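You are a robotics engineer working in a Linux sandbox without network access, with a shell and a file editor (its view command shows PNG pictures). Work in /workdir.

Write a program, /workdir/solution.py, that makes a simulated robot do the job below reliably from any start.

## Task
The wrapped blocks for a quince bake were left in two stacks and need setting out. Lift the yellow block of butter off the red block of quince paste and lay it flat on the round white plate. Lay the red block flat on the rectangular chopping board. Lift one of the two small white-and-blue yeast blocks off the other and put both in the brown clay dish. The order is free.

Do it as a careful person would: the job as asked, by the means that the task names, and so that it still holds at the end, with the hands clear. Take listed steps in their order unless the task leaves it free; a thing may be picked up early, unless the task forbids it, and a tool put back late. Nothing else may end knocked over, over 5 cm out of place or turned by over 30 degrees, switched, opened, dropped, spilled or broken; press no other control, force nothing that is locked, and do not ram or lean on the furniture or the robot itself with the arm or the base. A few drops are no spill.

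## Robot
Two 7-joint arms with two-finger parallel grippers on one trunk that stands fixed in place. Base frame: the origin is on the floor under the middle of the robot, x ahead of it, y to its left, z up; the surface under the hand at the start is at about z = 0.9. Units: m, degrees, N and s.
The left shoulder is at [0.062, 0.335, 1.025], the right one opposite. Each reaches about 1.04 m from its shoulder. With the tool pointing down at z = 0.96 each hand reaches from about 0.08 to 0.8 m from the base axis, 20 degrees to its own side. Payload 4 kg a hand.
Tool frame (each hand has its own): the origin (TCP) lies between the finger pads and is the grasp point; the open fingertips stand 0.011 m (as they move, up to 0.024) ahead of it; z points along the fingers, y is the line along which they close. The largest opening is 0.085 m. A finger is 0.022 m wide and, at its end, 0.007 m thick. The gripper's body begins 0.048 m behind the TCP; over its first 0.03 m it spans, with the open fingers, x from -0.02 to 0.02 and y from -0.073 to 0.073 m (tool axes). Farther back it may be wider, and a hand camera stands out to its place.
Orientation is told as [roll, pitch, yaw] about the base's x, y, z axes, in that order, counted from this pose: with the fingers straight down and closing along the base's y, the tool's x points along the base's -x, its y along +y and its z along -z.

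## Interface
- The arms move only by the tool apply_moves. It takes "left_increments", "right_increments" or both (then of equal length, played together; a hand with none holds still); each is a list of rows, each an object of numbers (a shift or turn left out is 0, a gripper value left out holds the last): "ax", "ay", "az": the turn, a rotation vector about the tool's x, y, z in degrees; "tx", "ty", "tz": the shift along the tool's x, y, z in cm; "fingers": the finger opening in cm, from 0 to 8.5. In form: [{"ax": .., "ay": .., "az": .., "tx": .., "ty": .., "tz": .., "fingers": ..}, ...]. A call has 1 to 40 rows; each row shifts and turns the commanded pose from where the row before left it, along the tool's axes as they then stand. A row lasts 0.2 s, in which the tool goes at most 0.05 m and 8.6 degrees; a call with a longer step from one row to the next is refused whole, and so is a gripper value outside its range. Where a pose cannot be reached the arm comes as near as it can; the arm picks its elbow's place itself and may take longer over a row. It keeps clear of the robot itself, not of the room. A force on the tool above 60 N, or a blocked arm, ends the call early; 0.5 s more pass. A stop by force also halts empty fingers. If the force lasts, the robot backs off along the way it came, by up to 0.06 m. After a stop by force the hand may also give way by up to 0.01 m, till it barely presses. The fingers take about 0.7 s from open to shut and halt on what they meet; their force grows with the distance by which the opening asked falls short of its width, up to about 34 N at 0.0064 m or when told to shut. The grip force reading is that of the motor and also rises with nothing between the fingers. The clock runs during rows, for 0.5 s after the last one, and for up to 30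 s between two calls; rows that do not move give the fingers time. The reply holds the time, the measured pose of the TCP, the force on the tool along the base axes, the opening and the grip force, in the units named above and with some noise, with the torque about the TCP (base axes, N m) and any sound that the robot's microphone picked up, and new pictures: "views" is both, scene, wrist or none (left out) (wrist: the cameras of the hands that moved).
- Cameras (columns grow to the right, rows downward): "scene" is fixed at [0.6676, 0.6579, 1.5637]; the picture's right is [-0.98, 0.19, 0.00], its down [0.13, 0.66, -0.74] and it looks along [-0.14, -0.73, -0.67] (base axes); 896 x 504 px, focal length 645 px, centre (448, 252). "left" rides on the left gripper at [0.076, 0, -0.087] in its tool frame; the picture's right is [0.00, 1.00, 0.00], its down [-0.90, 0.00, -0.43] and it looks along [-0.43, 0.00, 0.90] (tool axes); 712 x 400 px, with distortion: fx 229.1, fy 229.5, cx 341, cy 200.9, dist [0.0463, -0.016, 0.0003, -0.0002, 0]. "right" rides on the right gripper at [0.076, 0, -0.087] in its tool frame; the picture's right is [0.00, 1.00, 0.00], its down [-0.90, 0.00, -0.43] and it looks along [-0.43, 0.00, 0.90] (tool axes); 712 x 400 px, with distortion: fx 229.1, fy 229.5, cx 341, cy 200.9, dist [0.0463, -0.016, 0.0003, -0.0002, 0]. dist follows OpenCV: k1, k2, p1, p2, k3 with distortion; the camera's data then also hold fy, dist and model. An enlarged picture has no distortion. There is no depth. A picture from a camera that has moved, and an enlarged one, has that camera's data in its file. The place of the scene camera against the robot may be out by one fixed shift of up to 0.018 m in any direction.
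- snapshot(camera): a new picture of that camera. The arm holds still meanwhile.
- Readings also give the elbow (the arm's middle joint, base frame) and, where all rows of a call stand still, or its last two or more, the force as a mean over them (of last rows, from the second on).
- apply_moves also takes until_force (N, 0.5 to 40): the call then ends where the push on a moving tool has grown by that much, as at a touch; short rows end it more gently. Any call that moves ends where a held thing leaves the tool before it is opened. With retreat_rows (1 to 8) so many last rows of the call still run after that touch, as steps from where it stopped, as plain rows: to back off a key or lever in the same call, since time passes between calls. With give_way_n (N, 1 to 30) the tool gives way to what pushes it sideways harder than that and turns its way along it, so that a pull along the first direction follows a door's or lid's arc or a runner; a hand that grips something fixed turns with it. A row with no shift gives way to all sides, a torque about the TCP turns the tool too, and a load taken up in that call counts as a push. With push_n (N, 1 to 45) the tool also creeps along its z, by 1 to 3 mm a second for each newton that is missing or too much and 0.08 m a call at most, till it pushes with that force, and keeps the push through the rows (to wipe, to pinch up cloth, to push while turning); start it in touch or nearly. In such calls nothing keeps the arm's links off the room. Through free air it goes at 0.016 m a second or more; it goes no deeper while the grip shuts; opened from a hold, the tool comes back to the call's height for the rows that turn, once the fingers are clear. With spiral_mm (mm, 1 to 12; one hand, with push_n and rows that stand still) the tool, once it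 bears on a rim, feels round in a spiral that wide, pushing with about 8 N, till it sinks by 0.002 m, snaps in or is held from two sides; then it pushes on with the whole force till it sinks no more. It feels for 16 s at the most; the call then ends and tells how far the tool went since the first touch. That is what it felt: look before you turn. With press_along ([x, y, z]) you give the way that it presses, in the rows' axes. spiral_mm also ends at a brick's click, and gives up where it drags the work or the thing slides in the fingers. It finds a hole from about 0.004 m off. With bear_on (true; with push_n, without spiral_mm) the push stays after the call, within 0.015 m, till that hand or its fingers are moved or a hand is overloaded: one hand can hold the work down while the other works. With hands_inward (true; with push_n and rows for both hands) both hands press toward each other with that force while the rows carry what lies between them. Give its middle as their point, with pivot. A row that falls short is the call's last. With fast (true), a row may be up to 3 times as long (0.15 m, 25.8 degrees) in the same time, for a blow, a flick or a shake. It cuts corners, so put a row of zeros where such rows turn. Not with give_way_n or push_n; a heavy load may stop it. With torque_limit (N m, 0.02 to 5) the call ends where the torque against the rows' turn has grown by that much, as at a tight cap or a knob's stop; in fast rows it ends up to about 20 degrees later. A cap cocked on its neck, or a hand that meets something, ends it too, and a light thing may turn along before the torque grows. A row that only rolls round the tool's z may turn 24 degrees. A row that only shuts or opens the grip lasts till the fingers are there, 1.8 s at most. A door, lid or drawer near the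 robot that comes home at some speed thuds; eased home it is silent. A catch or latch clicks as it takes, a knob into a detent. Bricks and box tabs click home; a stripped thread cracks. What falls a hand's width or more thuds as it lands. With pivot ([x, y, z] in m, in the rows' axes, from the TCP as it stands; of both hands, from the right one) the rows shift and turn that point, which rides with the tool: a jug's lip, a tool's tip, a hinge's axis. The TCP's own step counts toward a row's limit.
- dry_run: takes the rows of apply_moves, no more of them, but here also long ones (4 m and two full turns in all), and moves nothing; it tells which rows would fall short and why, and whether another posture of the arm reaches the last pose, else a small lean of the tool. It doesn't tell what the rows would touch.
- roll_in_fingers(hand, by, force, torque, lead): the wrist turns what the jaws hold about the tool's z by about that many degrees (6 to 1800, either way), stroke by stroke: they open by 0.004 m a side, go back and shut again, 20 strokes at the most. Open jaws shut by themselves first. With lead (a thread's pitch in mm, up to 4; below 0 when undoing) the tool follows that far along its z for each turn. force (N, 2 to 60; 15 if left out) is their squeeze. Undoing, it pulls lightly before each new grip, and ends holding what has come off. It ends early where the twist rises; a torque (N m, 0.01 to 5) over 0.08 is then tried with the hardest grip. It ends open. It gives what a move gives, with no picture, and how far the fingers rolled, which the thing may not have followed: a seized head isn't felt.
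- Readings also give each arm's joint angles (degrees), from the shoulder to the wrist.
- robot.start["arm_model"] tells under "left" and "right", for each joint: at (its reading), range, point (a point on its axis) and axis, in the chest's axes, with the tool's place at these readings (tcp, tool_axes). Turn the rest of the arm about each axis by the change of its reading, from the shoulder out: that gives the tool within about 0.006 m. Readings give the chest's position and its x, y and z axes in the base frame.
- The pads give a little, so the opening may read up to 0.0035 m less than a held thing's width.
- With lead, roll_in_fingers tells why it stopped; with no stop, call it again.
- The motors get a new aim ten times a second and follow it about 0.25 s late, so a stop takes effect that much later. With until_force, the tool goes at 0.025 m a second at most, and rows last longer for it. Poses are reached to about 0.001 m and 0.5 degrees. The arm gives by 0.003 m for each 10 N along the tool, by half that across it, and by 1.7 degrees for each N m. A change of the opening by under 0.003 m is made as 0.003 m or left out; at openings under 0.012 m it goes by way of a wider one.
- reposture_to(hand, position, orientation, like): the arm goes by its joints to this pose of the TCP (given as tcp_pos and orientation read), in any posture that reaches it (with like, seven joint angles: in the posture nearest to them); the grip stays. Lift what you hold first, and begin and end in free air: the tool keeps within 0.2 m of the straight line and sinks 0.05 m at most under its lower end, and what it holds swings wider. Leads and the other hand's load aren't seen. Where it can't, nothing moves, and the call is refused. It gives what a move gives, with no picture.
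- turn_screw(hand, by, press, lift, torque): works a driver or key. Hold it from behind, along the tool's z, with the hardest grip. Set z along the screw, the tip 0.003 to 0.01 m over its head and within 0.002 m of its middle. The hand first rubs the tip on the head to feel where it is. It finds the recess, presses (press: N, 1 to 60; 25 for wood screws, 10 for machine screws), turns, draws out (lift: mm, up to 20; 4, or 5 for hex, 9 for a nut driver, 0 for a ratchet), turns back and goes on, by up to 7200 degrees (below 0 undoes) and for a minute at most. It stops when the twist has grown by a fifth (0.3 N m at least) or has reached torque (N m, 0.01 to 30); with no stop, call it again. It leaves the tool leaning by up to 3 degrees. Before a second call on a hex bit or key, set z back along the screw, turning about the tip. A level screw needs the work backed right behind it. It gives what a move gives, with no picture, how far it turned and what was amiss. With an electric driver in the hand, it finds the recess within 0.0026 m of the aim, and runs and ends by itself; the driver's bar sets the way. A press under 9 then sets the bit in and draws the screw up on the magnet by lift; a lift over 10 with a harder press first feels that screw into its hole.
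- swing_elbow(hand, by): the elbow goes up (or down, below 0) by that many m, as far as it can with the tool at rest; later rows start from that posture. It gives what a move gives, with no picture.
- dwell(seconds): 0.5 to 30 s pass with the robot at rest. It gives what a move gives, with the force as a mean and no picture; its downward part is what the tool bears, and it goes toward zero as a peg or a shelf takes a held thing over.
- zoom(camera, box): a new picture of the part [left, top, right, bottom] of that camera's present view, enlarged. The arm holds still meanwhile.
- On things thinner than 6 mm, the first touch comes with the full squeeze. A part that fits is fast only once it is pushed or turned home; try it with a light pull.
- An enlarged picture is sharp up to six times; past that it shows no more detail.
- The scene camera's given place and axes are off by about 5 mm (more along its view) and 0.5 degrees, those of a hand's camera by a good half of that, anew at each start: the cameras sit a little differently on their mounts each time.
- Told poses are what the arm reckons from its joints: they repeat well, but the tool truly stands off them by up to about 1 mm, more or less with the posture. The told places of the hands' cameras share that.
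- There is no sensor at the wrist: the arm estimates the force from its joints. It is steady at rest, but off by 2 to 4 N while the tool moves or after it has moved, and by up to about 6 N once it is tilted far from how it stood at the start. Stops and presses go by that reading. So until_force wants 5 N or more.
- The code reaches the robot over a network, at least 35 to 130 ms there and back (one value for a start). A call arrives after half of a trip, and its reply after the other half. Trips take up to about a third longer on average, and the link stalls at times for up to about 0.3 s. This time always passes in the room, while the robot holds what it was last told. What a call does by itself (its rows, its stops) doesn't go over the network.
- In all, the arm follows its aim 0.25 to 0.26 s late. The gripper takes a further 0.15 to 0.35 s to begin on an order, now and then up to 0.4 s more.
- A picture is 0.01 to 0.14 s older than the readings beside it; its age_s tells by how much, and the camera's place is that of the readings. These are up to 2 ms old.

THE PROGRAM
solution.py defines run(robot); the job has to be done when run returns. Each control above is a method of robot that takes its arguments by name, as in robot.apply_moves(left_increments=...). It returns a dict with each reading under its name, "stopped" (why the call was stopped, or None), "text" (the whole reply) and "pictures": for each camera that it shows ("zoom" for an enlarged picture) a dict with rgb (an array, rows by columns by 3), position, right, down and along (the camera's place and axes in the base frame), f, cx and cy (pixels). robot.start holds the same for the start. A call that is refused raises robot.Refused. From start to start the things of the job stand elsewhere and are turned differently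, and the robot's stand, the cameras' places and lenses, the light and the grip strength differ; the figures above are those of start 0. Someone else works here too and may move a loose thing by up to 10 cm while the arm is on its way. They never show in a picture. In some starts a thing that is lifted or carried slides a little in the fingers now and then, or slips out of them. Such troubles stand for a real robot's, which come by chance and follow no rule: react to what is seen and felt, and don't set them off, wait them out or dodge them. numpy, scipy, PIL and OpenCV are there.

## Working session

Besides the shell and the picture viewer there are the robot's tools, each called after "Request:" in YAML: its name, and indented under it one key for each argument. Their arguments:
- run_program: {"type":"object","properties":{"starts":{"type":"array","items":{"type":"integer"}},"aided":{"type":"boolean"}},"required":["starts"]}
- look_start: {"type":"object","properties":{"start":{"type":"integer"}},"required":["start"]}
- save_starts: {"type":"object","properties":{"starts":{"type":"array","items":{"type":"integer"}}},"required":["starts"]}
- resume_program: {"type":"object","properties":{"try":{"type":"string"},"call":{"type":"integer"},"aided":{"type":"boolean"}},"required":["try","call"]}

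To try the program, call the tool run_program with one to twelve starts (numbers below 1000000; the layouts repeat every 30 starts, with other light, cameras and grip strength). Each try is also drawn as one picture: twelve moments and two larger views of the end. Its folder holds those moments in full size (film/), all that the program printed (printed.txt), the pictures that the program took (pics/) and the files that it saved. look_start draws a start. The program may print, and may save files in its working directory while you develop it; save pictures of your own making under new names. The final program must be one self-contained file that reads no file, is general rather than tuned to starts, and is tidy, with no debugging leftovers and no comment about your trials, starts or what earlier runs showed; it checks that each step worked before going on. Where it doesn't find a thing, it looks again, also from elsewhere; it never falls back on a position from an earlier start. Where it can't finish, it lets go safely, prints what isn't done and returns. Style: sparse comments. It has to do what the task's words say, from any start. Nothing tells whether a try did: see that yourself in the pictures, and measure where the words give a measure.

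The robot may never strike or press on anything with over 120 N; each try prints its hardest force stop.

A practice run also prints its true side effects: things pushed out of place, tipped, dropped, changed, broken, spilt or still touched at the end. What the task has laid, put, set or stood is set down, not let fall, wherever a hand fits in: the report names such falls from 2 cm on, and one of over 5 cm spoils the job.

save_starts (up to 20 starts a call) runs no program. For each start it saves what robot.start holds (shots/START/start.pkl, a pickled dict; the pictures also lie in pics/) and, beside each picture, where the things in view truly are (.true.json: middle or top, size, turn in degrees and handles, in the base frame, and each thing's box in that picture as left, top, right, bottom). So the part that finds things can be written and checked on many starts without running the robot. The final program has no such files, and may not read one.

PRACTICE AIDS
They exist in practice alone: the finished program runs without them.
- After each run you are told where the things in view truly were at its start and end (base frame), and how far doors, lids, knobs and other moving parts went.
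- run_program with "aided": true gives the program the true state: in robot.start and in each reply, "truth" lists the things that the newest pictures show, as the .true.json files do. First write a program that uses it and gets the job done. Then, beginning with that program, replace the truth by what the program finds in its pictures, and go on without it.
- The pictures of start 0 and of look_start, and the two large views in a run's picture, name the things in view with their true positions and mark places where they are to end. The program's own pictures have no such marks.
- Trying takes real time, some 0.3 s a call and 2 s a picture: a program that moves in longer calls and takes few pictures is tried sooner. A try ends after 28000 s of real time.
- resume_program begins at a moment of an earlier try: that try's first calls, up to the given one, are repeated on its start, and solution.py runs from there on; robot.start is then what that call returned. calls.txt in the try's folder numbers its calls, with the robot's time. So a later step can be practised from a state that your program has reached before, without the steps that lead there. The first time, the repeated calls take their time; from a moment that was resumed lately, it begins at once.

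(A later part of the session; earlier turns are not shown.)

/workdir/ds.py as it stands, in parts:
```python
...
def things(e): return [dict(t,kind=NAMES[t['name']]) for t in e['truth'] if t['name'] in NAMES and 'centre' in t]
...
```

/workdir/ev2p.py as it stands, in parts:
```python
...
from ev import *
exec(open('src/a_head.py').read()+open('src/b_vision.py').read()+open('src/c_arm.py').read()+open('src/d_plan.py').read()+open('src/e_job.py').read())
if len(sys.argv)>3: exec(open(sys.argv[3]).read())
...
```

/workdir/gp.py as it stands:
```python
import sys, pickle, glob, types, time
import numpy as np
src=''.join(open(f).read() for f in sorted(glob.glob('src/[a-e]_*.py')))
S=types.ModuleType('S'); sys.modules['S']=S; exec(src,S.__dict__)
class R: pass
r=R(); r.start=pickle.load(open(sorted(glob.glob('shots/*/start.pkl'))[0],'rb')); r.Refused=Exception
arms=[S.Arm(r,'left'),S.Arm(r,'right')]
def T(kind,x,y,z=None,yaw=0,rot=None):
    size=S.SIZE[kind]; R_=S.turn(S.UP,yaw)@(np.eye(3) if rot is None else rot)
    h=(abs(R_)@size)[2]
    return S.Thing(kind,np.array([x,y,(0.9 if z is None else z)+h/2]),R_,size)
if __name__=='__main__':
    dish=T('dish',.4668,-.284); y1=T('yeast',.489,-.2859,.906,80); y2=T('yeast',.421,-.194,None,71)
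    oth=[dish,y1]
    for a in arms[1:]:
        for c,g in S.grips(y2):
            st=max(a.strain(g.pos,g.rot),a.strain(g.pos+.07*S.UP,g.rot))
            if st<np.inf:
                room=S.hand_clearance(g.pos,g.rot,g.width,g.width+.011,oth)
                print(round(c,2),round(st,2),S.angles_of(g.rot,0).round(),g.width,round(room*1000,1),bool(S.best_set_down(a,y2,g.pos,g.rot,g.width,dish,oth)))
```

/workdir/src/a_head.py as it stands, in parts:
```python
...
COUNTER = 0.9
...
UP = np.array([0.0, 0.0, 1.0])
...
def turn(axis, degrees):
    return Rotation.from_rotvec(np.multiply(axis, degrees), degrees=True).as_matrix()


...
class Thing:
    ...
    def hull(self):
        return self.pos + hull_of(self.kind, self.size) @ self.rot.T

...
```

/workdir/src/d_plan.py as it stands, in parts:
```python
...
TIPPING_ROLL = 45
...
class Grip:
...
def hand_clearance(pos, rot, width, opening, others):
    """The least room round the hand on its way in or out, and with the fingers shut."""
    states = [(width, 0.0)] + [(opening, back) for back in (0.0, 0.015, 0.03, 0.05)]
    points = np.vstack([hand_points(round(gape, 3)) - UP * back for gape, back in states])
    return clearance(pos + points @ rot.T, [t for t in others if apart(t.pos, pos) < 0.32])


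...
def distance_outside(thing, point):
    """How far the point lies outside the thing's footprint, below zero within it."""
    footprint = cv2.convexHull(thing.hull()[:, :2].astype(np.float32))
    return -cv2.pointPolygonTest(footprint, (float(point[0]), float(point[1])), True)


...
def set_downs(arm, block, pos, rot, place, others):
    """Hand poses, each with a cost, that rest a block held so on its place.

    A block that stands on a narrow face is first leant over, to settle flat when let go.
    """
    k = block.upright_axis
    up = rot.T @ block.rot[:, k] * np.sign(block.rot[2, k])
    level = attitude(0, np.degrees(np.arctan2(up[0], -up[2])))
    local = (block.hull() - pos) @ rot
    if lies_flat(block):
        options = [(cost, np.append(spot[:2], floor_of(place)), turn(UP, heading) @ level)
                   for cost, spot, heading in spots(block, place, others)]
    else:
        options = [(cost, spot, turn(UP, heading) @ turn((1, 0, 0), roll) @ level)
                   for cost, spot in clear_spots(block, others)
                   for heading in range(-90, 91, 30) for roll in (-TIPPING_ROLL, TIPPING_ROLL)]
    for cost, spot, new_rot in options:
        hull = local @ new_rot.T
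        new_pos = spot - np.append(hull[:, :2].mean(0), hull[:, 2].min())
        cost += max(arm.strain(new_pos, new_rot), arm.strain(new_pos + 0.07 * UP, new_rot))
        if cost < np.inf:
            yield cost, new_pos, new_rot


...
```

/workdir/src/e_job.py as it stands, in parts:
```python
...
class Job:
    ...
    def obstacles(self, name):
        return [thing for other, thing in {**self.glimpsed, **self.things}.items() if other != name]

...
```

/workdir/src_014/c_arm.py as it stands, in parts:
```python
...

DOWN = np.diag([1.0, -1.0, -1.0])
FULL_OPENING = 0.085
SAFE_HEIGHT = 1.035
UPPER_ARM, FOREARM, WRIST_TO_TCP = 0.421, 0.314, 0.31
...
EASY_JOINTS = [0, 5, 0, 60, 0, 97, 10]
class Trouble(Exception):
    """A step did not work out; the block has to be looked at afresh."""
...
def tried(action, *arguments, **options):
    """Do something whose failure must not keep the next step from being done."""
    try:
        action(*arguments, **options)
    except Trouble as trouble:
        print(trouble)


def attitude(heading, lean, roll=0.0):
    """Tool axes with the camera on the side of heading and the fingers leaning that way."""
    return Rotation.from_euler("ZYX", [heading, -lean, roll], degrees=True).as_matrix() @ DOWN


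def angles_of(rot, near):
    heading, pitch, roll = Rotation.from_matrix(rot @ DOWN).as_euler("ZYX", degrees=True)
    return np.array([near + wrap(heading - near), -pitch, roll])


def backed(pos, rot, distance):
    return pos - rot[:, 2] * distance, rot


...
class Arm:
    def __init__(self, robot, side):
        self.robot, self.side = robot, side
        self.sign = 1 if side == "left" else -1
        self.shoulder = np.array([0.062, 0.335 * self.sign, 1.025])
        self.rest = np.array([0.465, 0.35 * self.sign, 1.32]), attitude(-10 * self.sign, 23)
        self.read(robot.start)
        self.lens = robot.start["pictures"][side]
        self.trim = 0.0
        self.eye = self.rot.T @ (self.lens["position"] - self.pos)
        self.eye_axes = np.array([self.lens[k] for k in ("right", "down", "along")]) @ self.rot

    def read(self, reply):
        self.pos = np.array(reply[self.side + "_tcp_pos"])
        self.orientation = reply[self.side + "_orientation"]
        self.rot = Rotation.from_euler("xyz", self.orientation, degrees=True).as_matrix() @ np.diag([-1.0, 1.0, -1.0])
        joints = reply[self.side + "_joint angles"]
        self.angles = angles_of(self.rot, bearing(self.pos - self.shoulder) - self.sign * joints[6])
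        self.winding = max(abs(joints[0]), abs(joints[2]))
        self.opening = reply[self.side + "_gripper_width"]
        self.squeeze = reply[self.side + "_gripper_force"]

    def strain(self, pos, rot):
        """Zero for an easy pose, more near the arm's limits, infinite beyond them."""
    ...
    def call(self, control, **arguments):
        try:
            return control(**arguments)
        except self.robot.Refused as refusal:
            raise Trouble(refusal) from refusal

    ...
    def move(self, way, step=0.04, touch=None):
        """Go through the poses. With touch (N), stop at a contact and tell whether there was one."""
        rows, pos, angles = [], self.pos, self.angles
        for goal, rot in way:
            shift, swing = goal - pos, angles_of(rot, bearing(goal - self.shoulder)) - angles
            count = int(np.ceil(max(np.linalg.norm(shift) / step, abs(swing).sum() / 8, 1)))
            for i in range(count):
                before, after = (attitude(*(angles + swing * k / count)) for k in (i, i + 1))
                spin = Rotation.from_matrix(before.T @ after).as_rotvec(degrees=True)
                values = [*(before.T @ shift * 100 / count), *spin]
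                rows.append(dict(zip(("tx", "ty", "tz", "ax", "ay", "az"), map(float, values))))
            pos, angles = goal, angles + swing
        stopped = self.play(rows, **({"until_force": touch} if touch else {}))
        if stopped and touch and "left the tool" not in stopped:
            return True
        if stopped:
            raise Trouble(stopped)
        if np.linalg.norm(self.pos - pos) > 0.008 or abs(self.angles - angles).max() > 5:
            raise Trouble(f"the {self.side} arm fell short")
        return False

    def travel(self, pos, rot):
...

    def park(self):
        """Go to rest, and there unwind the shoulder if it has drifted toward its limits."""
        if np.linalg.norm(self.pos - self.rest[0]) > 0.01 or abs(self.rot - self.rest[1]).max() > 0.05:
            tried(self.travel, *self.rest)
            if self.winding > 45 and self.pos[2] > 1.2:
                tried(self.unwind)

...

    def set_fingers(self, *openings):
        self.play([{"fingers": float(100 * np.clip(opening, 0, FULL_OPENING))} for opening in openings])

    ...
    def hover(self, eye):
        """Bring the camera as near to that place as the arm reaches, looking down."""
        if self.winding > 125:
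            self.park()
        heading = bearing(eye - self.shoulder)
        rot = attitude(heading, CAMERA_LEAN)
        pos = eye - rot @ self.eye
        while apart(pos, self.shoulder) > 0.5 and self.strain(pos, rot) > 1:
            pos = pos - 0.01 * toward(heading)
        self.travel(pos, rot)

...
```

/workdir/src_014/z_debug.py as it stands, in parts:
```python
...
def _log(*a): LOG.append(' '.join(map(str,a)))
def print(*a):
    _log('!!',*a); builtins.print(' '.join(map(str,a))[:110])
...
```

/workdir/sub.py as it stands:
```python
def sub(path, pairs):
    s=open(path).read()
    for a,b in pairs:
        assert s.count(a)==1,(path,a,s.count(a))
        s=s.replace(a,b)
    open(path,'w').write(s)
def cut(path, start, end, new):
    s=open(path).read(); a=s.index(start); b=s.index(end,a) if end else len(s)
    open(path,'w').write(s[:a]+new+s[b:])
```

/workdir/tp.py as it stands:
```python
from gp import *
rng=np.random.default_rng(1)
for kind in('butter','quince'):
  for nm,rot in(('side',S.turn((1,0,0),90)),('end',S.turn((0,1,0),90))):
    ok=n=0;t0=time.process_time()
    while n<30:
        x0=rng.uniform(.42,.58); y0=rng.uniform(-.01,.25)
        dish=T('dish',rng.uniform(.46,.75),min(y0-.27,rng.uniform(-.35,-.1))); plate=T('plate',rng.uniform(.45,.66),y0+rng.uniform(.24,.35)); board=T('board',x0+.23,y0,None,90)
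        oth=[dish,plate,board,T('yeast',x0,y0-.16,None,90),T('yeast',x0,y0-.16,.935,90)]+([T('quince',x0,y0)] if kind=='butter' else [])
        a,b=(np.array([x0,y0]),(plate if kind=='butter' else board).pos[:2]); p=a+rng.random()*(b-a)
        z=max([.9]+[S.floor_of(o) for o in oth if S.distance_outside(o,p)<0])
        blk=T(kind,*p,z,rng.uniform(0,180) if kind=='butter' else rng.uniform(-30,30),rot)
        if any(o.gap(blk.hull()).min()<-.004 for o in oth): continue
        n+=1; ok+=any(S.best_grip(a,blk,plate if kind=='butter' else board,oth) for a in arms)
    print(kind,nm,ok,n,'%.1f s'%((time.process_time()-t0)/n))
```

Request:
run_program:
  starts: [91,94,98,100]
  aided: true

```text
start 91: the program ran to its end; ended at 186 s after 175 calls; force stops 0; side effects: yeast pack on the floor; picture: runs/017_start91/film.png
truly, at the start (base frame, m): butter pack middle [0.419, -0.01, 0.97], turned -90.0 degrees; dessert plate top [0.49, 0.311, 0.904], turned 104.0 degrees; quince paste pack middle [0.419, -0.01, 0.925], turned 0.0 degrees; wooden board middle [0.708, -0.002, 0.909], turned -90.0 degrees; yeast pack middle [0.419, -0.17, 0.952], turned -90.0 degrees; clay dish top [0.484, -0.354, 0.906], turned -83.0 degrees; yeast pack middle [0.419, -0.17, 0.917], turned -90.0 degrees; dessert plate middle [0.49, 0.311, 0.91], turned 104.0 degrees; clay dish middle [0.484, -0.354, 0.921], turned -83.0 degrees
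truly, at the end (base frame, m): butter pack middle [0.544, -0.015, 0.92], turned -19.0 degrees; dessert plate top [0.49, 0.311, 0.904], turned 104.0 degrees; quince paste pack middle [0.591, -0.007, 0.965], turned 0.0 degrees; wooden board middle [0.708, -0.002, 0.909], turned -90.0 degrees; yeast pack middle [0.351, -0.228, 0.017], turned -169.0 degrees; clay dish top [0.484, -0.354, 0.906], turned -83.0 degrees; yeast pack middle [0.418, -0.171, 0.917], turned -90.0 degrees; clay dish middle [0.484, -0.354, 0.921], turned -83.0 degrees; soap pump middle [0.773, -0.25, 1.054], slid to -0.0 (shut 0.0, open 0.018); soap dispenser middle [0.783, -0.246, 0.961], turned -70.0 degrees; oil cruet middle [0.784, -0.354, 0.977], turned -90.0 degrees
truly, parts that move: soap pump slides from 0 (shut) to 18 (open) mm: -0 at the start, -0 to -0 on the way, -0 at the end; wide top drawer slides from 0 (shut) to 400 (open) mm: 0 at the start, 0 to 0 on the way, 0 at the end
se is now 
butter: the left arm fell short
butter: the left arm fell short
butter: the left arm fell short
butter: the left arm fell short
butter: the left arm fell short
butter: the left arm fell short
butter: the left arm fell short
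the left arm fell short
quince: stopped in row 8 (left hand): the arm was blocked (arm near the other arm); the commanded pose is now 
the left arm fell short
quince: the right arm fell short
the left arm fell short
quince: stopped in row 1 (left hand): the arm was blocked (arm near the other arm); the commanded pose is now 
the left arm fell short
quince: stopped in row 1 (left hand): the arm was blocked (arm near the other arm); the commanded pose is now 
the left arm fell short
quince: stopped in row 1 (left hand): the arm was blocked (arm near the other arm); the commanded pose is now 
the left arm fell short
quince: stopped in row 1 (left hand): the arm was blocked (arm near the other arm); the commanded pose is now 
the left arm fell short
quince: stopped in row 1 (left hand): the arm was blocked (arm near the other arm); the commanded pose is now 
the left arm fell short
quince: stopped in row 1 (left hand): the arm was blocked (arm near the other arm); the commanded pose is now 
first yeast: the left arm fell short
first yeast: the left arm fell short
first yeast: the left arm fell short
first yeast: the left arm fell short
first yeast: the left arm fell short
first yeast: the left arm fell short
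first yeast: the left arm fell short
first yeast: the left arm fell short
second yeast: stopped in row 1 (left hand): the arm was blocked (arm near the other arm); the commanded pose i
second yeast: stopped in row 1 (left hand): the arm was blocked (arm near the other arm); the commanded pose i
second yeast: stopped in row 1 (left hand): the arm was blocked (arm near the other arm); the commanded pose i
second yeast: stopped in row 1 (left hand): the arm was blocked (arm near the other arm); the commanded pose i
second yeast: stopped in row 1 (left hand): the arm was blocked (arm near the other arm); the commanded pose i
second yeast: stopped in row 1 (left hand): the arm was blocked (arm near the other arm); the commanded pose i
second yeast: stopped in row 1 (left hand): the arm was blocked (arm near the other arm); the commanded pose i
second yeast: stopped in row 1 (left hand): the arm was blocked (arm near the other arm); the commanded pose i
the left arm fell short
Not set out: butter, quince, first yeast, second yeast

start 94: the program ran to its end; ended at 204 s after 165 calls; force stops 0; side effects: none; picture: runs/017_start94/film.png
truly, at the start (base frame, m): butter pack middle [0.493, -0.01, 0.97], turned -90.0 degrees; dessert plate top [0.506, 0.338, 0.904], turned 8.0 degrees; quince paste pack middle [0.493, -0.01, 0.925], turned 0.0 degrees; wooden board middle [0.753, 0.198, 0.909], turned -83.0 degrees; yeast pack middle [0.493, -0.17, 0.952], turned -90.0 degrees; clay dish top [0.532, -0.343, 0.906], turned 41.0 degrees; yeast pack middle [0.493, -0.17, 0.917], turned -90.0 degrees; clay dish middle [0.532, -0.343, 0.921], turned 41.0 degrees; dessert plate middle [0.506, 0.338, 0.91], turned 8.0 degrees; soap pump middle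 [0.847, -0.25, 1.054], slid to -0.0 (shut 0.0, open 0.018)
truly, at the end (base frame, m): butter pack middle [0.506, 0.338, 0.926], turned -16.0 degrees; dessert plate top [0.506, 0.338, 0.904], turned 8.0 degrees; quince paste pack middle [0.753, 0.197, 0.943], turned 7.0 degrees; wooden board middle [0.753, 0.198, 0.909], turned -83.0 degrees; yeast pack middle [0.555, -0.341, 0.923], turned -80.0 degrees; clay dish top [0.532, -0.343, 0.906], turned 41.0 degrees; yeast pack middle [0.511, -0.348, 0.923], turned -170.0 degrees; clay dish middle [0.532, -0.343, 0.921], turned 41.0 degrees; dessert plate middle [0.506, 0.338, 0.91], turned 8.0 degrees; serving spoon middle [0.724, 0.533, 1.066], turned -118.0 degrees; nylon turner middle [0.707, 0.563, 1.035], turned -179.0 degrees; ladle middle [0.727, 0.59, 1.052], turned 118.0 degrees
truly, parts that move: soap pump slides from 0 (shut) to 18 (open) mm: -0 at the start, -0 to -0 on the way, -0 at the end; wide top drawer slides from 0 (shut) to 400 (open) mm: 0 at the start, 0 to 0 on the way, 0 at the end; wide middle drawer slides from 0 (shut) to 400 (open) mm: 0 at the start, 0 to 0 on the way, 0 at the end; water filter lever turns from 0 (shut) to 80 (open) degrees: 0 at the start, 0 to 0 on the way, 0 at the end
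butter: test: stood on its side
quince: stopped in row 10 (left hand): the held thing left the tool; the commanded pose is now the measured on
second yeast: it is not where it was
All four blocks are set out.

start 98: the program ran to its end; ended at 205 s after 154 calls; force stops 0; side effects: none; picture: runs/017_start98/film.png
truly, at the start (base frame, m): butter pack middle [0.5, 0.127, 0.97], turned -90.0 degrees; dessert plate top [0.491, 0.469, 0.904], turned 6.0 degrees; quince paste pack middle [0.5, 0.127, 0.925], turned 0.0 degrees; wooden board middle [0.732, 0.088, 0.909], turned -167.0 degrees; yeast pack middle [0.5, -0.033, 0.952], turned -90.0 degrees; clay dish top [0.65, -0.284, 0.906], turned -81.0 degrees; yeast pack middle [0.5, -0.033, 0.917], turned -90.0 degrees; clay dish middle [0.65, -0.284, 0.921], turned -81.0 degrees; dessert plate middle [0.491, 0.469, 0.91], turned 6.0 degrees
truly, at the end (base frame, m): butter pack middle [0.491, 0.468, 0.929], turned 0.0 degrees; dessert plate top [0.491, 0.469, 0.904], turned 6.0 degrees; quince paste pack middle [0.733, 0.088, 0.943], turned 14.0 degrees; wooden board middle [0.732, 0.088, 0.909], turned -167.0 degrees; yeast pack middle [0.674, -0.28, 0.923], turned 180.0 degrees; clay dish top [0.65, -0.284, 0.906], turned -81.0 degrees; yeast pack middle [0.626, -0.279, 0.923], turned 180.0 degrees; serving spoon middle [0.674, 0.533, 1.066], turned -118.0 degrees; nylon turner middle [0.657, 0.563, 1.035], turned -179.0 degrees; ladle middle [0.677, 0.59, 1.052], turned 118.0 degrees; whisk middle [0.728, 0.555, 1.084], turned -14.0 degrees; dessert plate middle [0.491, 0.469, 0.91], turned 6.0 degrees
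truly, parts that move: wide top drawer slides from 0 (shut) to 400 (open) mm: 0 at the start, 0 to 0 on the way, 0 at the end; soap pump slides from 0 (shut) to 18 (open) mm: -0 at the start, -0 to -0 on the way, -0 at the end; wide middle drawer slides from 0 (shut) to 400 (open) mm: 0 at the start, 0 to 0 on the way, 0 at the end; front right burner knob turns from 0 (shut) to 170 (open) degrees: 0 at the start, 0 to 0 on the way, 0 at the end; back right burner knob turns from 0 (shut) to 170 (open) degrees: 0 at the start, 0 to 0 on the way, 0 at the end
butter: test: stood on its side
quince: test: stood on its side
All four blocks are set out.

start 100: the program ran to its end; ended at 219 s after 164 calls; force stops 0; side effects: none; picture: runs/017_start100/film.png
truly, at the start (base frame, m): butter pack middle [0.55, 0.157, 0.97], turned -90.0 degrees; dessert plate top [0.495, 0.543, 0.904], turned -89.0 degrees; quince paste pack middle [0.55, 0.157, 0.925], turned 0.0 degrees; wooden board middle [0.78, 0.157, 0.909], turned -90.0 degrees; yeast pack middle [0.55, -0.003, 0.952], turned -90.0 degrees; clay dish top [0.505, -0.273, 0.906], turned 110.0 degrees; yeast pack middle [0.55, -0.003, 0.917], turned -90.0 degrees; dessert plate middle [0.495, 0.543, 0.91], turned -89.0 degrees; clay dish middle [0.505, -0.273, 0.921], turned 110.0 degrees; serving spoon middle [0.724, 0.632, 1.066], turned -119.0 degrees; nylon turner middle [0.707, 0.663, 1.035], turned -179.0 degrees
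truly, at the end (base frame, m): butter pack middle [0.496, 0.543, 0.928], turned 45.0 degrees; dessert plate top [0.495, 0.543, 0.904], turned -89.0 degrees; quince paste pack middle [0.781, 0.157, 0.943], turned 1.0 degrees; wooden board middle [0.78, 0.157, 0.909], turned -90.0 degrees; yeast pack middle [0.527, -0.28, 0.923], turned -100.0 degrees; clay dish top [0.505, -0.273, 0.906], turned 110.0 degrees; yeast pack middle [0.48, -0.271, 0.923], turned -100.0 degrees; clay dish middle [0.505, -0.273, 0.921], turned 110.0 degrees
truly, parts that move: wide top drawer slides from 0 (shut) to 400 (open) mm: 0 at the start, 0 to 0 on the way, 0 at the end; soap pump slides from 0 (shut) to 18 (open) mm: -0 at the start, -0 to -0 on the way, -0 at the end; wide middle drawer slides from 0 (shut) to 400 (open) mm: 0 at the start, 0 to 0 on the way, 0 at the end; front right burner knob turns from 0 (shut) to 170 (open) degrees: 0 at the start, 0 to 0 on the way, 0 at the end; water filter lever turns from 0 (shut) to 80 (open) degrees: 0 at the start, 0 to 0 on the way, 0 at the end
butter: test: stood on its side
quince: it is not where it was
quince: test: stood on its side
All four blocks are set out.
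```

```bash
cd /workdir && grep -v "cpu\|cand\|   pic\|in-hand\|survey" runs/017_start91/log.txt | awk '/>> put/{p=1} p' | sed 's/ F \[[^]]*\]//; s/  */ /g' | cut -c1-230 | head -60
```

```text
>> put ['quince']
 mv r 14 t 68.0 [0.5842, -0.0062, 1.0116] [0.1, 24.7, 179.5] w 0.0684 8.9 elb [0.234, -0.208, 1.3878] j [36, 30, -5, 77, 22, 55, -51] ['right hand out of reach, approached as far as the arm can: row 10 (row 10: the arm would meet 
!! quince: the right arm fell short
 mv r 33 6 t 75.2 [0.5846, -0.0069, 1.0022] [0.1, 24.7, 179.5] w 0.0684 7.8 elb [0.245, -0.2159, 1.385] j [33, 31, -11, 78, 27, 55, -54] 
!! the right arm fell short
 mv r 1 t 76.3 [0.5847, -0.0068, 1.0026] [0.0, 24.7, 179.5] w 0.0812 0.1 elb [0.245, -0.2159, 1.385] j [33, 31, -11, 78, 27, 55, -54] 
 mv r 5 t 77.9 [0.5581, -0.0054, 1.0564] [0.0, 24.7, 179.5] w 0.0812 0.0 elb [0.218, -0.2291, 1.4011] j [34, 27, -11, 76, 25, 62, -53] 
 mv r 1 t 78.9 [0.5586, -0.0065, 1.0566] [0.0, 24.7, 179.5] w 0.0852 0.2 elb [0.218, -0.2291, 1.402] j [34, 27, -11, 76, 25, 62, -53] 
 mv l 18 t 79.7 [0.4385, -0.1497, 1.0102] [-69.5, 9.8, 143.3] w 0.0852 0.0 elb [0.14, -0.0782, 1.093] j [80, 80, 68, 12, 3, 119, -15] ['left hand out of reach, approached as far as the arm can: row 1 (row 1: joint 6 at its end (1 
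!! the left arm fell short
 mv r 5 t 81.2 [0.4776, -0.0343, 1.1132] [0.4, 25.5, -144.0] w 0.0852 0.1 elb [0.1339, -0.3161, 1.4391] j [15, 11, -24, 89, 7, 56, -5] 
 mv r 2 t 82.3 [0.5463, -0.0321, 1.1132] [-0.3, 24.5, -148.4] w 0.0852 0.0 elb [0.194, -0.2972, 1.4218] j [16, 19, -22, 77, 10, 60, -7] 
 refit True board [ 0.7034 -0.0034 0.9085] up2 tilt0 yaw89 m0.96 | err [-4.6 -1.4 -0.5] true yaw-90 tilt0 
 refit True butter [ 0.539 -0.016 0.925] up2 tilt0 yaw160 m0.86 | err [-5. -1. 5.] true yaw-19 tilt0 
 locate quince [ 0.5885 -0.006 0.9565] up1 tilt20 yaw-1 m0.83 | err [-2.5 1. -8.5] true yaw0 tilt0 
>> pick ['quince']
 mv l 18 t 84.1 [0.4357, -0.1511, 1.0109] [-69.6, 9.7, 142.8] w 0.0852 0.0 elb [0.1311, -0.0789, 1.0959] j [81, 79, 68, 14, 4, 117, -15] ['left hand out of reach, approached as far as the arm can: row 1 (row 1: joint 6 at its end 
!! the left arm fell short
 mv r 1 t 85.3 [0.5459, -0.0324, 1.1132] [-0.2, 24.6, -148.4] w 0.08 0.0 elb [0.193, -0.2971, 1.423] j [16, 19, -22, 77, 10, 60, -7] 
 mv r 7 t 86.7 [0.5493, -0.0004, 1.0684] [13.0, 25.8, -161.3] w 0.08 0.1 elb [0.2081, -0.216, 1.402] j [39, 26, -11, 75, 32, 65, -42] ['right hand out of reach, approached as far as the arm can: row 4 (row 4: the arm would meet th
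!! quince: the right arm fell short
 mv l 18 t 87.5 [0.4354, -0.1512, 1.0111] [-69.5, 9.8, 142.8] w 0.0852 0.2 elb [0.131, -0.0789, 1.0962] j [81, 79, 68, 14, 4, 117, -15] ['left hand out of reach, approached as far as the arm can: row 1 (row 1: joint 6 at its end (
!! the left arm fell short
 mv r 4 t 89.0 [0.4784, -0.0348, 1.0875] [-0.1, 25.1, -144.6] w 0.08 0.0 elb [0.1452, -0.3181, 1.437] j [12, 12, -28, 92, 9, 52, -7] 
 mv r 2 t 90.0 [0.548, -0.0302, 1.0869] [-0.1, 24.8, -147.9] w 0.08 0.0 elb [0.202, -0.301, 1.4201] j [14, 20, -25, 81, 12, 56, -8] 
 refit True board [ 0.7038 -0.0033 0.9085] up2 tilt0 yaw90 m0.94 | err [-4.2 -1.3 -0.5] true yaw-90 tilt0 
 refit True butter [ 0.5394 -0.016 0.925 ] up2 tilt0 yaw161 m0.85 | err [-4.6 -1. 5. ] true yaw-19 tilt0 
 locate quince [ 0.5885 -0.0063 0.9571] up1 tilt21 yaw-1 m0.81 | err [-2.5 0.7 -7.9] true yaw0 tilt0 
>> pick ['quince']
 mv l 18 t 91.4 [0.4327, -0.153, 1.0125] [-69.5, 9.8, 142.7] w 0.0852 0.1 elb [0.1341, -0.0778, 1.095] j [81, 80, 68, 12, 4, 119, -15] ['left hand out of reach, approached as far as the arm can: row 1 (row 1: joint 6 at its end (1
!! the left arm fell short
 mv r 1 t 92.2 [0.5475, -0.0307, 1.0865] [-0.1, 24.9, -147.9] w 0.08 0.0 elb [0.201, -0.301, 1.4201] j [14, 20, -25, 81, 12, 55, -8] 
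 mv r 8 t 93.5 [0.5488, -0.0024, 1.0618] [11.6, 25.7, -159.4] w 0.08 0.1 elb [0.211, -0.2289, 1.4042] j [36, 26, -14, 78, 32, 62, -41] ['right hand out of reach, approached as far as the arm can: row 4 (row 4: the arm would meet t
!! quince: the right arm fell short
 mv l 18 t 94.3 [0.4326, -0.1529, 1.0127] [-69.5, 9.8, 142.7] w 0.0852 0.0 elb [0.1341, -0.0778, 1.095] j [81, 80, 68, 12, 4, 119, -15] ['left hand out of reach, approached as far as the arm can: row 1 (row 1: joint 6 at its end (
!! the left arm fell short
 mv r 4 t 95.7 [0.4785, -0.0352, 1.0875] [0.3, 25.3, -144.0] w 0.08 0.0 elb [0.1411, -0.3151, 1.437] j [14, 12, -25, 92, 8, 52, -6] 
 mv r 2 t 96.8 [0.5477, -0.0314, 1.0878] [-0.5, 24.7, -148.0] w 0.08 0.0 elb [0.1991, -0.2981, 1.421] j [15, 20, -23, 81, 10, 56, -7] 
 refit True board [ 0.7036 -0.0031 0.9085] up2 tilt0 yaw89 m0.94 | err [-4.4 -1.1 -0.5] true yaw-90 tilt0 
 refit True butter [ 0.5392 -0.016 0.925 ] up2 tilt0 yaw161 m0.85 | err [-4.8 -1. 5. ] true yaw-19 tilt0 
 locate quince [ 0.5885 -0.0061 0.9567] up1 tilt21 yaw-0 m0.81 | err [-2.5 0.9 -8.3] true yaw0 tilt0 
>> pick ['quince']
 mv l 18 t 98.1 [0.4298, -0.1543, 1.0137] [-69.5, 9.8, 142.3] w 0.0852 0.0 elb [0.1258, -0.0789, 1.0981] j [82, 79, 68, 14, 4, 117, -15] ['left hand out of reach, approached as far as the arm can: row 1 (row 1: joint 6 at its end 
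!! the left arm fell short
 mv r 1 t 98.9 [0.5476, -0.0314, 1.0874] [-0.4, 24.8, -148.0] w 0.08 0.0 elb [0.1979, -0.298, 1.4209] j [15, 20, -23, 81, 10, 56, -7] 
 mv r 8 t 100.3 [0.5492, -0.0067, 1.0645] [10.2, 25.3, -158.0] w 0.08 0.1 elb [0.2061, -0.236, 1.4082] j [35, 25, -13, 79, 28, 61, -36] ['right hand out of reach, approached as far as the arm can: row 4 (row 4: the arm would meet 
!! quince: the right arm fell short
 mv l 18 t 101.0 [0.4297, -0.1544, 1.0137] [-69.5, 9.8, 142.2] w 0.0852 0.0 elb [0.1258, -0.0789, 1.0981] j [82, 79, 68, 14, 4, 117, -15] ['left hand out of reach, approached as far as the arm can: row 1 (row 1: joint 6 at its end
!! the left arm fell short
 mv r 4 t 102.5 [0.4782, -0.0347, 1.0879] [0.2, 25.3, -144.0] w 0.08 0.2 elb [0.1389, -0.3131, 1.4379] j [16, 11, -23, 92, 7, 52, -5] 
 mv r 2 t 103.8 [0.5478, -0.0316, 1.0868] [-0.3, 24.8, -148.3] w 0.08 0.2 elb [0.196, -0.2941, 1.4221] j [17, 20, -20, 81, 9, 55, -6] 
 refit True board [ 0.7037 -0.0031 0.9085] up2 tilt0 yaw90 m0.95 | err [-4.3 -1.1 -0.5] true yaw-90 tilt0 
 refit True butter [ 0.5394 -0.016 0.925 ] up2 tilt0 yaw161 m0.97 | err [-4.6 -1. 5. ] true yaw-19 tilt0 
 locate quince [ 0.589 -0.0091 0.9584] up2 tilt10 yaw-1 m0.85 | err [-2. -2.1 -6.6] true yaw0 tilt0 
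>> pick ['quince']
 mv l 18 t 105.1 [0.427, -0.1558, 1.0147] [-69.3, 10.2, 142.3] w 0.0852 0.2 elb [0.1252, -0.079, 1.0993] j [82, 79, 68, 14, 4, 118, -16] ['left hand out of reach, approached as far as the arm can: row 1 (row 1: joint 6 at its end 
!! the left arm fell short
 mv r 1 t 106.3 [0.5471, -0.0315, 1.0871] [-0.2, 24.9, -148.3] w 0.0852 0.1 elb [0.1949, -0.2938, 1.4221] j [17, 20, -20, 82, 9, 55, -6] 
 mv r 7 t 107.7 [0.5488, -0.0126, 1.0594] [5.4, 25.7, -163.1] w 0.0852 0.1 elb [0.2, -0.2428, 1.412] j [34, 23, -11, 81, 24, 57, -37] ['right hand out of reach, approached as far as the arm can: row 4 (row 4: the arm would meet th
!! quince: the right arm fell short
```

View /workdir/runs/017_start91/film.png

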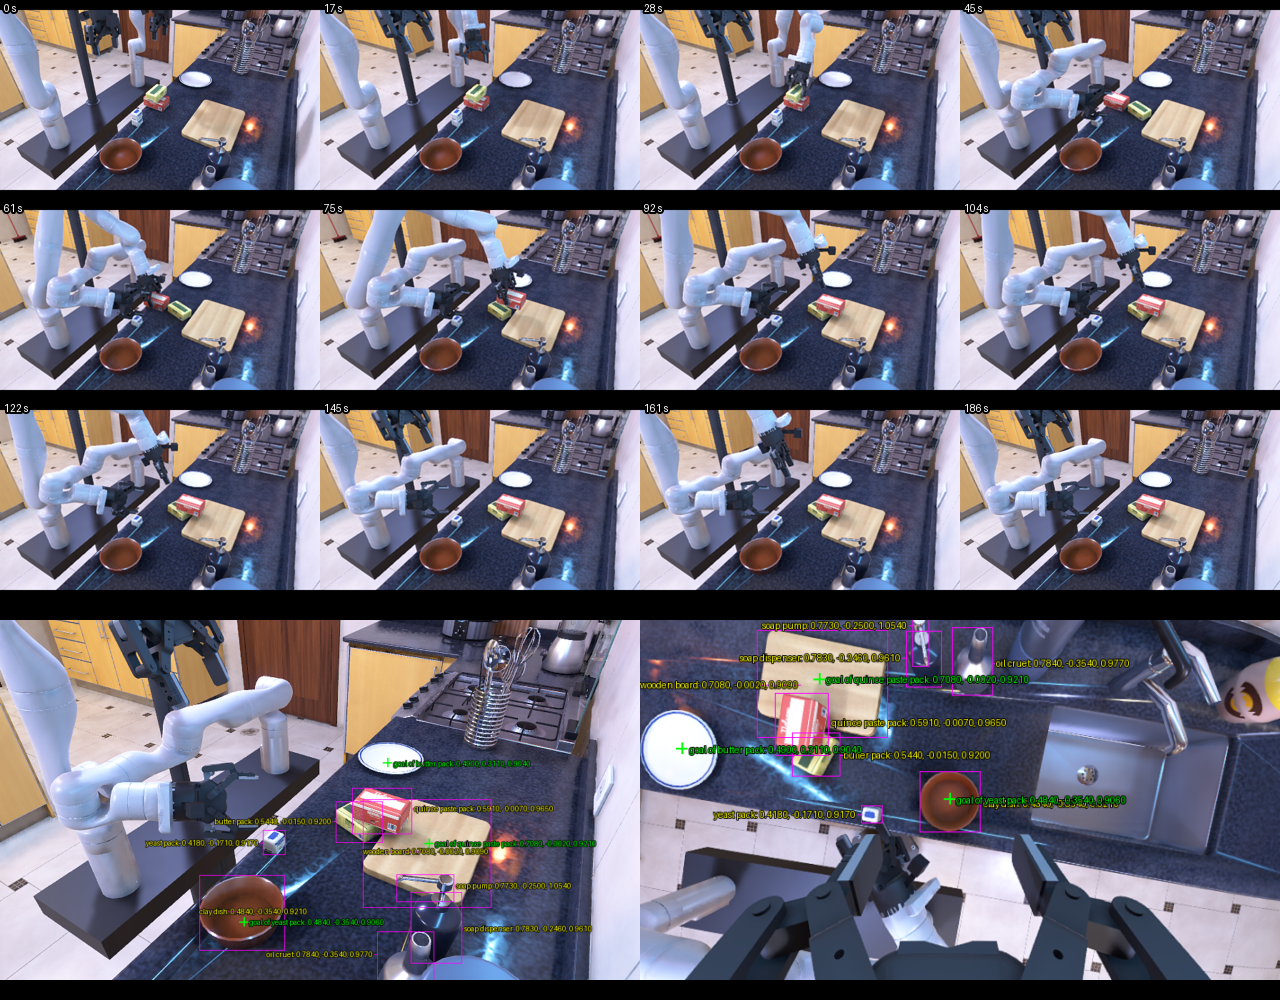

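```bash
cd /workdir && grep -v "cpu\|cand\|   pic\|in-hand\|survey" runs/017_start91/log.txt | awk '/>> pick/{p=1} p' | sed 's/ F \[[^]]*\]//; s/  */ /g; s/out of reach, approached as far as the arm can//' | cut -c1-210 | sed -n 9,22p; for s in 94 98 100; do echo $s; grep -v "cpu\|cand\|   pic\|in-hand\|survey" runs/017_start$s/log.txt | awk '/TEST DROP/{p=1} />> set_out/{p=0} p' | grep "locate\|>>\|!!\|mv . [0-9]* [67] " | sed 's/ F \[[^]]*\]//; s/  */ /g' | cut -c1-150; done
```

```text
 mv l 2 t 27.9 [0.4199, -0.008, 0.9764] [0.0, 25.0, 90.2] w 0.0588 6.1 elb [0.2109, 0.2971, 1.416] j [15, 22, -21, 100, -18, 46, 68] 
 mv l 2 t 29.4 [0.4199, -0.0079, 0.9763] [0.0, 25.0, 90.2] w 0.0584 9.6 elb [0.2109, 0.2971, 1.416] j [15, 22, -21, 100, -18, 46, 68] 
 mv l 22 t 34.6 [0.5302, -0.0464, 1.0617] [-69.8, 9.3, 144.8] w 0.0588 9.3 elb [0.1872, -0.012, 1.234] j [70, 60, 19, 44, 49, 103, -28] 
 mv l 11 t 37.4 [0.5283, -0.0481, 0.9597] [-69.8, 9.2, 144.6] w 0.0588 10.0 elb [0.1922, -0.033, 1.1931] j [71, 66, 18, 49, 47, 97, -38] 
 mv l 1 t 38.6 [0.5285, -0.0481, 0.9602] [-69.7, 9.3, 145.1] w 0.0852 0.1 elb [0.1927, -0.033, 1.1908] j [71, 66, 18, 48, 47, 98, -38] 
 mv l 5 t 40.1 [0.4866, -0.1, 0.984] [-69.7, 9.3, 145.1] w 0.0852 0.1 elb [0.1759, -0.051, 1.1609] j [74, 71, 18, 33, 46, 109, -31] 
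 TEST DROP side
!! butter: test: stood on its side
 mv l 14 t 41.7 [0.4586, -0.1352, 1.0] [-69.7, 9.3, 145.0] w 0.0852 0.0 elb [0.1609, -0.0711, 1.102] j [77, 79, 46, 13, 23, 118, -19] ['left hand : row 2 (row 2: joint 6 at its end (1 is at the shoulder); short
!! butter: the left arm fell short
 mv l 13 t 42.5 [0.4577, -0.1371, 1.0009] [-69.7, 9.3, 144.7] w 0.0852 0.0 elb [0.16, -0.0721, 1.102] j [77, 79, 46, 13, 23, 118, -19] ['left hand : row 1 (row 1: joint 6 at its end (1 is at the shoulder); shor
!! butter: the left arm fell short
 mv l 13 t 43.2 [0.4572, -0.1372, 1.0012] [-69.8, 9.2, 144.7] w 0.0852 0.0 elb [0.156, -0.0731, 1.098] j [78, 79, 53, 13, 17, 118, -18] ['left hand : row 1 (row 1: joint 6 at its end (1 is at the shoulder); sho
!! butter: the left arm fell short
94
!! butter: test: stood on its side
 locate butter [0.5827 0.0561 0.92 ] up2 tilt0 yaw2 m0.98 | err [-3.3 0.1 0. ] true yaw2 tilt0 
>> pick ['butter']
>> put ['butter']
 mv l 7 7 t 65.3 [0.5013, 0.3374, 0.9454] [0.2, 25.1, 165.2] w 0.0585 15.1 elb [0.1399, 0.38, 1.4349] j [-28, 13, -24, 120, -8, 25, 27] 
 mv l 12 6 t 67.0 [0.5027, 0.3378, 0.9391] [0.1, 25.1, 164.9] w 0.0585 15.5 elb [0.1459, 0.3831, 1.433] j [-28, 14, -24, 120, -8, 23, 27] stopped in r
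 locate butter [0.504 0.3364 0.929 ] up2 tilt0 yaw165 m0.96 | err [-2. -1.6 3. ] true yaw-16 tilt4 
98
!! butter: test: stood on its side
 locate butter [0.6896 0.3866 0.92 ] up2 tilt0 yaw-25 m0.95 | err [-4.4 0.6 0. ] true yaw-25 tilt0 
>> pick ['butter']
>> put ['butter']
 mv l 7 7 t 64.2 [0.4857, 0.4688, 0.9454] [-0.3, 25.2, 179.9] w 0.058 14.1 elb [0.1551, 0.343, 1.435] j [-4, 13, 25, 120, -35, 30, 56] 
 mv l 11 6 t 66.5 [0.4856, 0.4683, 0.9347] [-0.3, 25.2, 179.9] w 0.058 14.2 elb [0.162, 0.346, 1.433] j [-6, 14, 24, 121, -38, 28, 58] stopped in row 
 locate butter [0.4873 0.4682 0.929 ] up2 tilt0 yaw-0 m0.98 | err [-3.7 0.2 0. ] true yaw0 tilt0 
!! quince: test: stood on its side
 locate quince [0.524 0.2078 0.925 ] up2 tilt0 yaw10 m0.98 | err [-4. 0.8 0. ] true yaw10 tilt0 
>> pick ['quince']
>> put ['quince']
 mv l 5 7 t 126.9 [0.7281, 0.0889, 0.9554] [0.0, 25.3, -166.2] w 0.068 13.5 elb [0.3451, 0.2241, 1.3149] j [21, 46, -12, 59, 30, 59, -54] 
 mv l 12 6 t 129.1 [0.7282, 0.0885, 0.947] [0.1, 25.2, -166.2] w 0.068 12.9 elb [0.348, 0.224, 1.313] j [21, 47, -12, 60, 31, 58, -55] stopped in row 
 locate quince [0.7304 0.0903 0.942 ] up2 tilt0 yaw14 m0.97 | err [-2.6 2.3 -1. ] true yaw14 tilt0 
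100
!! butter: test: stood on its side
 locate butter [0.67 0.3804 0.92 ] up2 tilt0 yaw-1 m0.98 | err [-1. -0.6 0. ] true yaw-2 tilt0 
>> pick ['butter']
>> put ['butter']
 mv l 7 7 t 68.1 [0.4937, 0.5418, 0.9443] [0.2, 25.3, -134.9] w 0.0582 13.7 elb [0.1872, 0.3349, 1.4261] j [0, 17, 25, 114, 5, 26, -27] 
 mv l 11 6 t 70.0 [0.4937, 0.5409, 0.9349] [0.2, 25.2, -134.9] w 0.0582 13.6 elb [0.1941, 0.335, 1.424] j [0, 18, 25, 115, 5, 25, -27] stopped in row 
 locate butter [0.4957 0.5425 0.929 ] up2 tilt0 yaw45 m0.99 | err [-0.3 -0.5 1. ] true yaw45 tilt0 
!! quince: test: stood on its side
 locate quince [0.6592 0.3902 0.925 ] up2 tilt0 yaw163 m0.97 | err [-0.8 0.2 0. ] true yaw-17 tilt0 
>> pick ['quince']
>> put ['quince']
 mv l 5 7 t 133.9 [0.7776, 0.1565, 0.9551] [0.0, 25.3, -180.0] w 0.0678 11.3 elb [0.3372, 0.1639, 1.2949] j [32, 50, 37, 59, -28, 54, 0] 
 mv l 11 6 t 136.1 [0.7785, 0.1564, 0.9473] [0.1, 25.3, -179.5] w 0.0678 11.9 elb [0.339, 0.1628, 1.292] j [32, 50, 37, 59, -28, 53, -1] stopped in ro
 locate quince [0.7801 0.1566 0.942 ] up2 tilt0 yaw1 m0.96 | err [-0.9 -0.4 -1. ] true yaw1 tilt0 
```

```bash
cd /workdir && python3 - <<'EOF'
from sub import *
cut('src/c_arm.py','    def park(self):','    def set_fingers(','''    def is_parked(self):
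        return np.linalg.norm(self.pos - self.rest[0]) < 0.01 and abs(self.rot - self.rest[1]).max() < 0.05

    def park(self):
        """Go to rest, and into an easy posture if the arm was hampered or its shoulder has drifted."""
        if not self.is_parked():
            tried(self.travel, *self.rest)
            if self.hampered or self.winding > 45:
                tried(self.unwind)
        if not self.is_parked():
            raise Trouble(f"the {self.side} arm does not get out of the way")

    def unwind(self):
        pos, rot = self.rest
        orientation = Rotation.from_matrix(rot @ UNTURNED).as_euler("xyz", degrees=True)
        self.read(self.call(self.robot.reposture_to, hand=self.side, position=pos.tolist(),
                            orientation=orientation.tolist(), like=EASY_JOINTS))
        self.hampered = False

''')
sub('src/c_arm.py',[
("DOWN = np.diag([1.0, -1.0, -1.0])\n","DOWN = np.diag([1.0, -1.0, -1.0])\nUNTURNED = np.diag([-1.0, 1.0, -1.0])\n"),
("""        self.orientation = reply[self.side + "_orientation"]
        self.rot = Rotation.from_euler("xyz", self.orientation, degrees=True).as_matrix() @ np.diag([-1.0, 1.0, -1.0])
""","""        self.rot = Rotation.from_euler("xyz", reply[self.side + "_orientation"], degrees=True).as_matrix() @ UNTURNED
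"""),
("        self.trim = 0.0\n","        self.trim = 0.0\n        self.hampered = False\n"),
("""        if stopped and touch and "left the tool" not in stopped:
            return True
        if stopped:
            raise Trouble(stopped)
        if np.linalg.norm(self.pos - pos) > 0.008 or abs(self.angles - angles).max() > 5:
            raise Trouble(f"the {self.side} arm fell short")
        return False
""","""        if stopped and "left the tool" in stopped:
            raise Trouble("it has slipped out")
        if stopped and touch:
            return True
        if stopped or np.linalg.norm(self.pos - pos) > 0.008 or abs(self.angles - angles).max() > 5:
            self.hampered = True
            raise Trouble(stopped or f"the {self.side} arm fell short")
        return False
"""),
("        if self.winding > 125:\n","        if self.hampered or self.winding > 125:\n"),
])
sub('src/d_plan.py',[
("""        options = [(cost, spot, turn(UP, heading) @ turn((1, 0, 0), roll) @ level)
                   for cost, spot in clear_spots(block, others)
                   for heading in range(-90, 91, 30) for roll in (-TIPPING_ROLL, TIPPING_ROLL)]
""","""        rolled = turn((1, 0, 0), -arm.sign * TIPPING_ROLL) @ level
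        options = [(cost, spot, turn(UP, heading) @ rolled)
                   for cost, spot in clear_spots(block, others) for heading in range(-30, 31, 15)]
""")])
EOF
python3 - <<'EOF'
from gp import *
print((S.turn((1,0,0),-45)@S.attitude(0,25))[:,2], 'tool z for left; y must be negative')
EOF
python3 tp.py
cat > src/z_stage.py <<'EOF'


# ================= development only: stand blocks on their end
import random, collections
_rng=random.Random(); _did=set(); _put=Job.put; _grips=grips
def grips(block):
    for c,g in _grips(block):
        if block.kind in _did or block.kind=='yeast': yield c,g
        elif abs(angles_of(g.rot,0)[1])<1: yield c,Grip(g.pos,g.rot@turn((0,1,0),-15),g.width)
def _staged(self):
    load,arm=self.load,self.load.arm; name=load.name
    if name in _did or 'yeast' in name: return _put(self)
    _did.add(name)
    b=load.block(); oth=self.obstacles(name); local=(b.hull()-arm.pos)@arm.rot; best=None
    for _ in range(3000):
        rot=attitude(_rng.uniform(-70,-10),arm.angles[1]+90)
        spot=np.array([_rng.uniform(.6,.8),_rng.uniform(0,.35),0]); hull=local@rot.T
        under=[t for t in oth if distance_outside(t,spot)<.06]
        if any(t.kind!='board' or distance_outside(t,spot)>-.04 for t in under): continue
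        pos=np.append(spot[:2]-hull[:,:2].mean(0),(under[0].top if under else COUNTER)+.002-hull[:,2].min())
        if arm.strain(pos,rot)>1.2 or arm.strain(pos+.1*UP,rot)>1.5 or np.linalg.norm(pos-.4*rot[:,2]-arm.shoulder)<.3: continue
        if min(hand_clearance(pos-d*rot[:,2],rot,load.width,.085,oth) for d in (0,.05))>0.0: best=pos,rot; break
    if best:
        pos,rot=best
        arm.move([(arm.pos+.12*UP,arm.rot),(pos+.12*UP,rot)],step=.03); arm.move([(pos+.02*UP,rot)],step=.01); arm.move([(pos-.01*UP,rot)],step=.003,touch=6)
        arm.set_fingers(.085); self.load=None; arm.move([backed(arm.pos,arm.rot,.05),(arm.pos-.05*arm.rot[:,2]+.12*UP,arm.rot)],step=.015)
        self.things[name]=replace(b,pos=np.append(pos[:2],.95))
        _log('   TEST DROP side'); raise Trouble('test: stood on its end')
    _put(self)
Job.put=_staged
EOF
./build.sh z_debug z_stage
```

```text
[ 0.42261826 -0.64085638 -0.64085638] tool z for left; y must be negative
butter side 28 30 0.1 s
butter end 30 30 0.0 s
quince side 30 30 0.0 s
quince end 30 30 0.0 s
```

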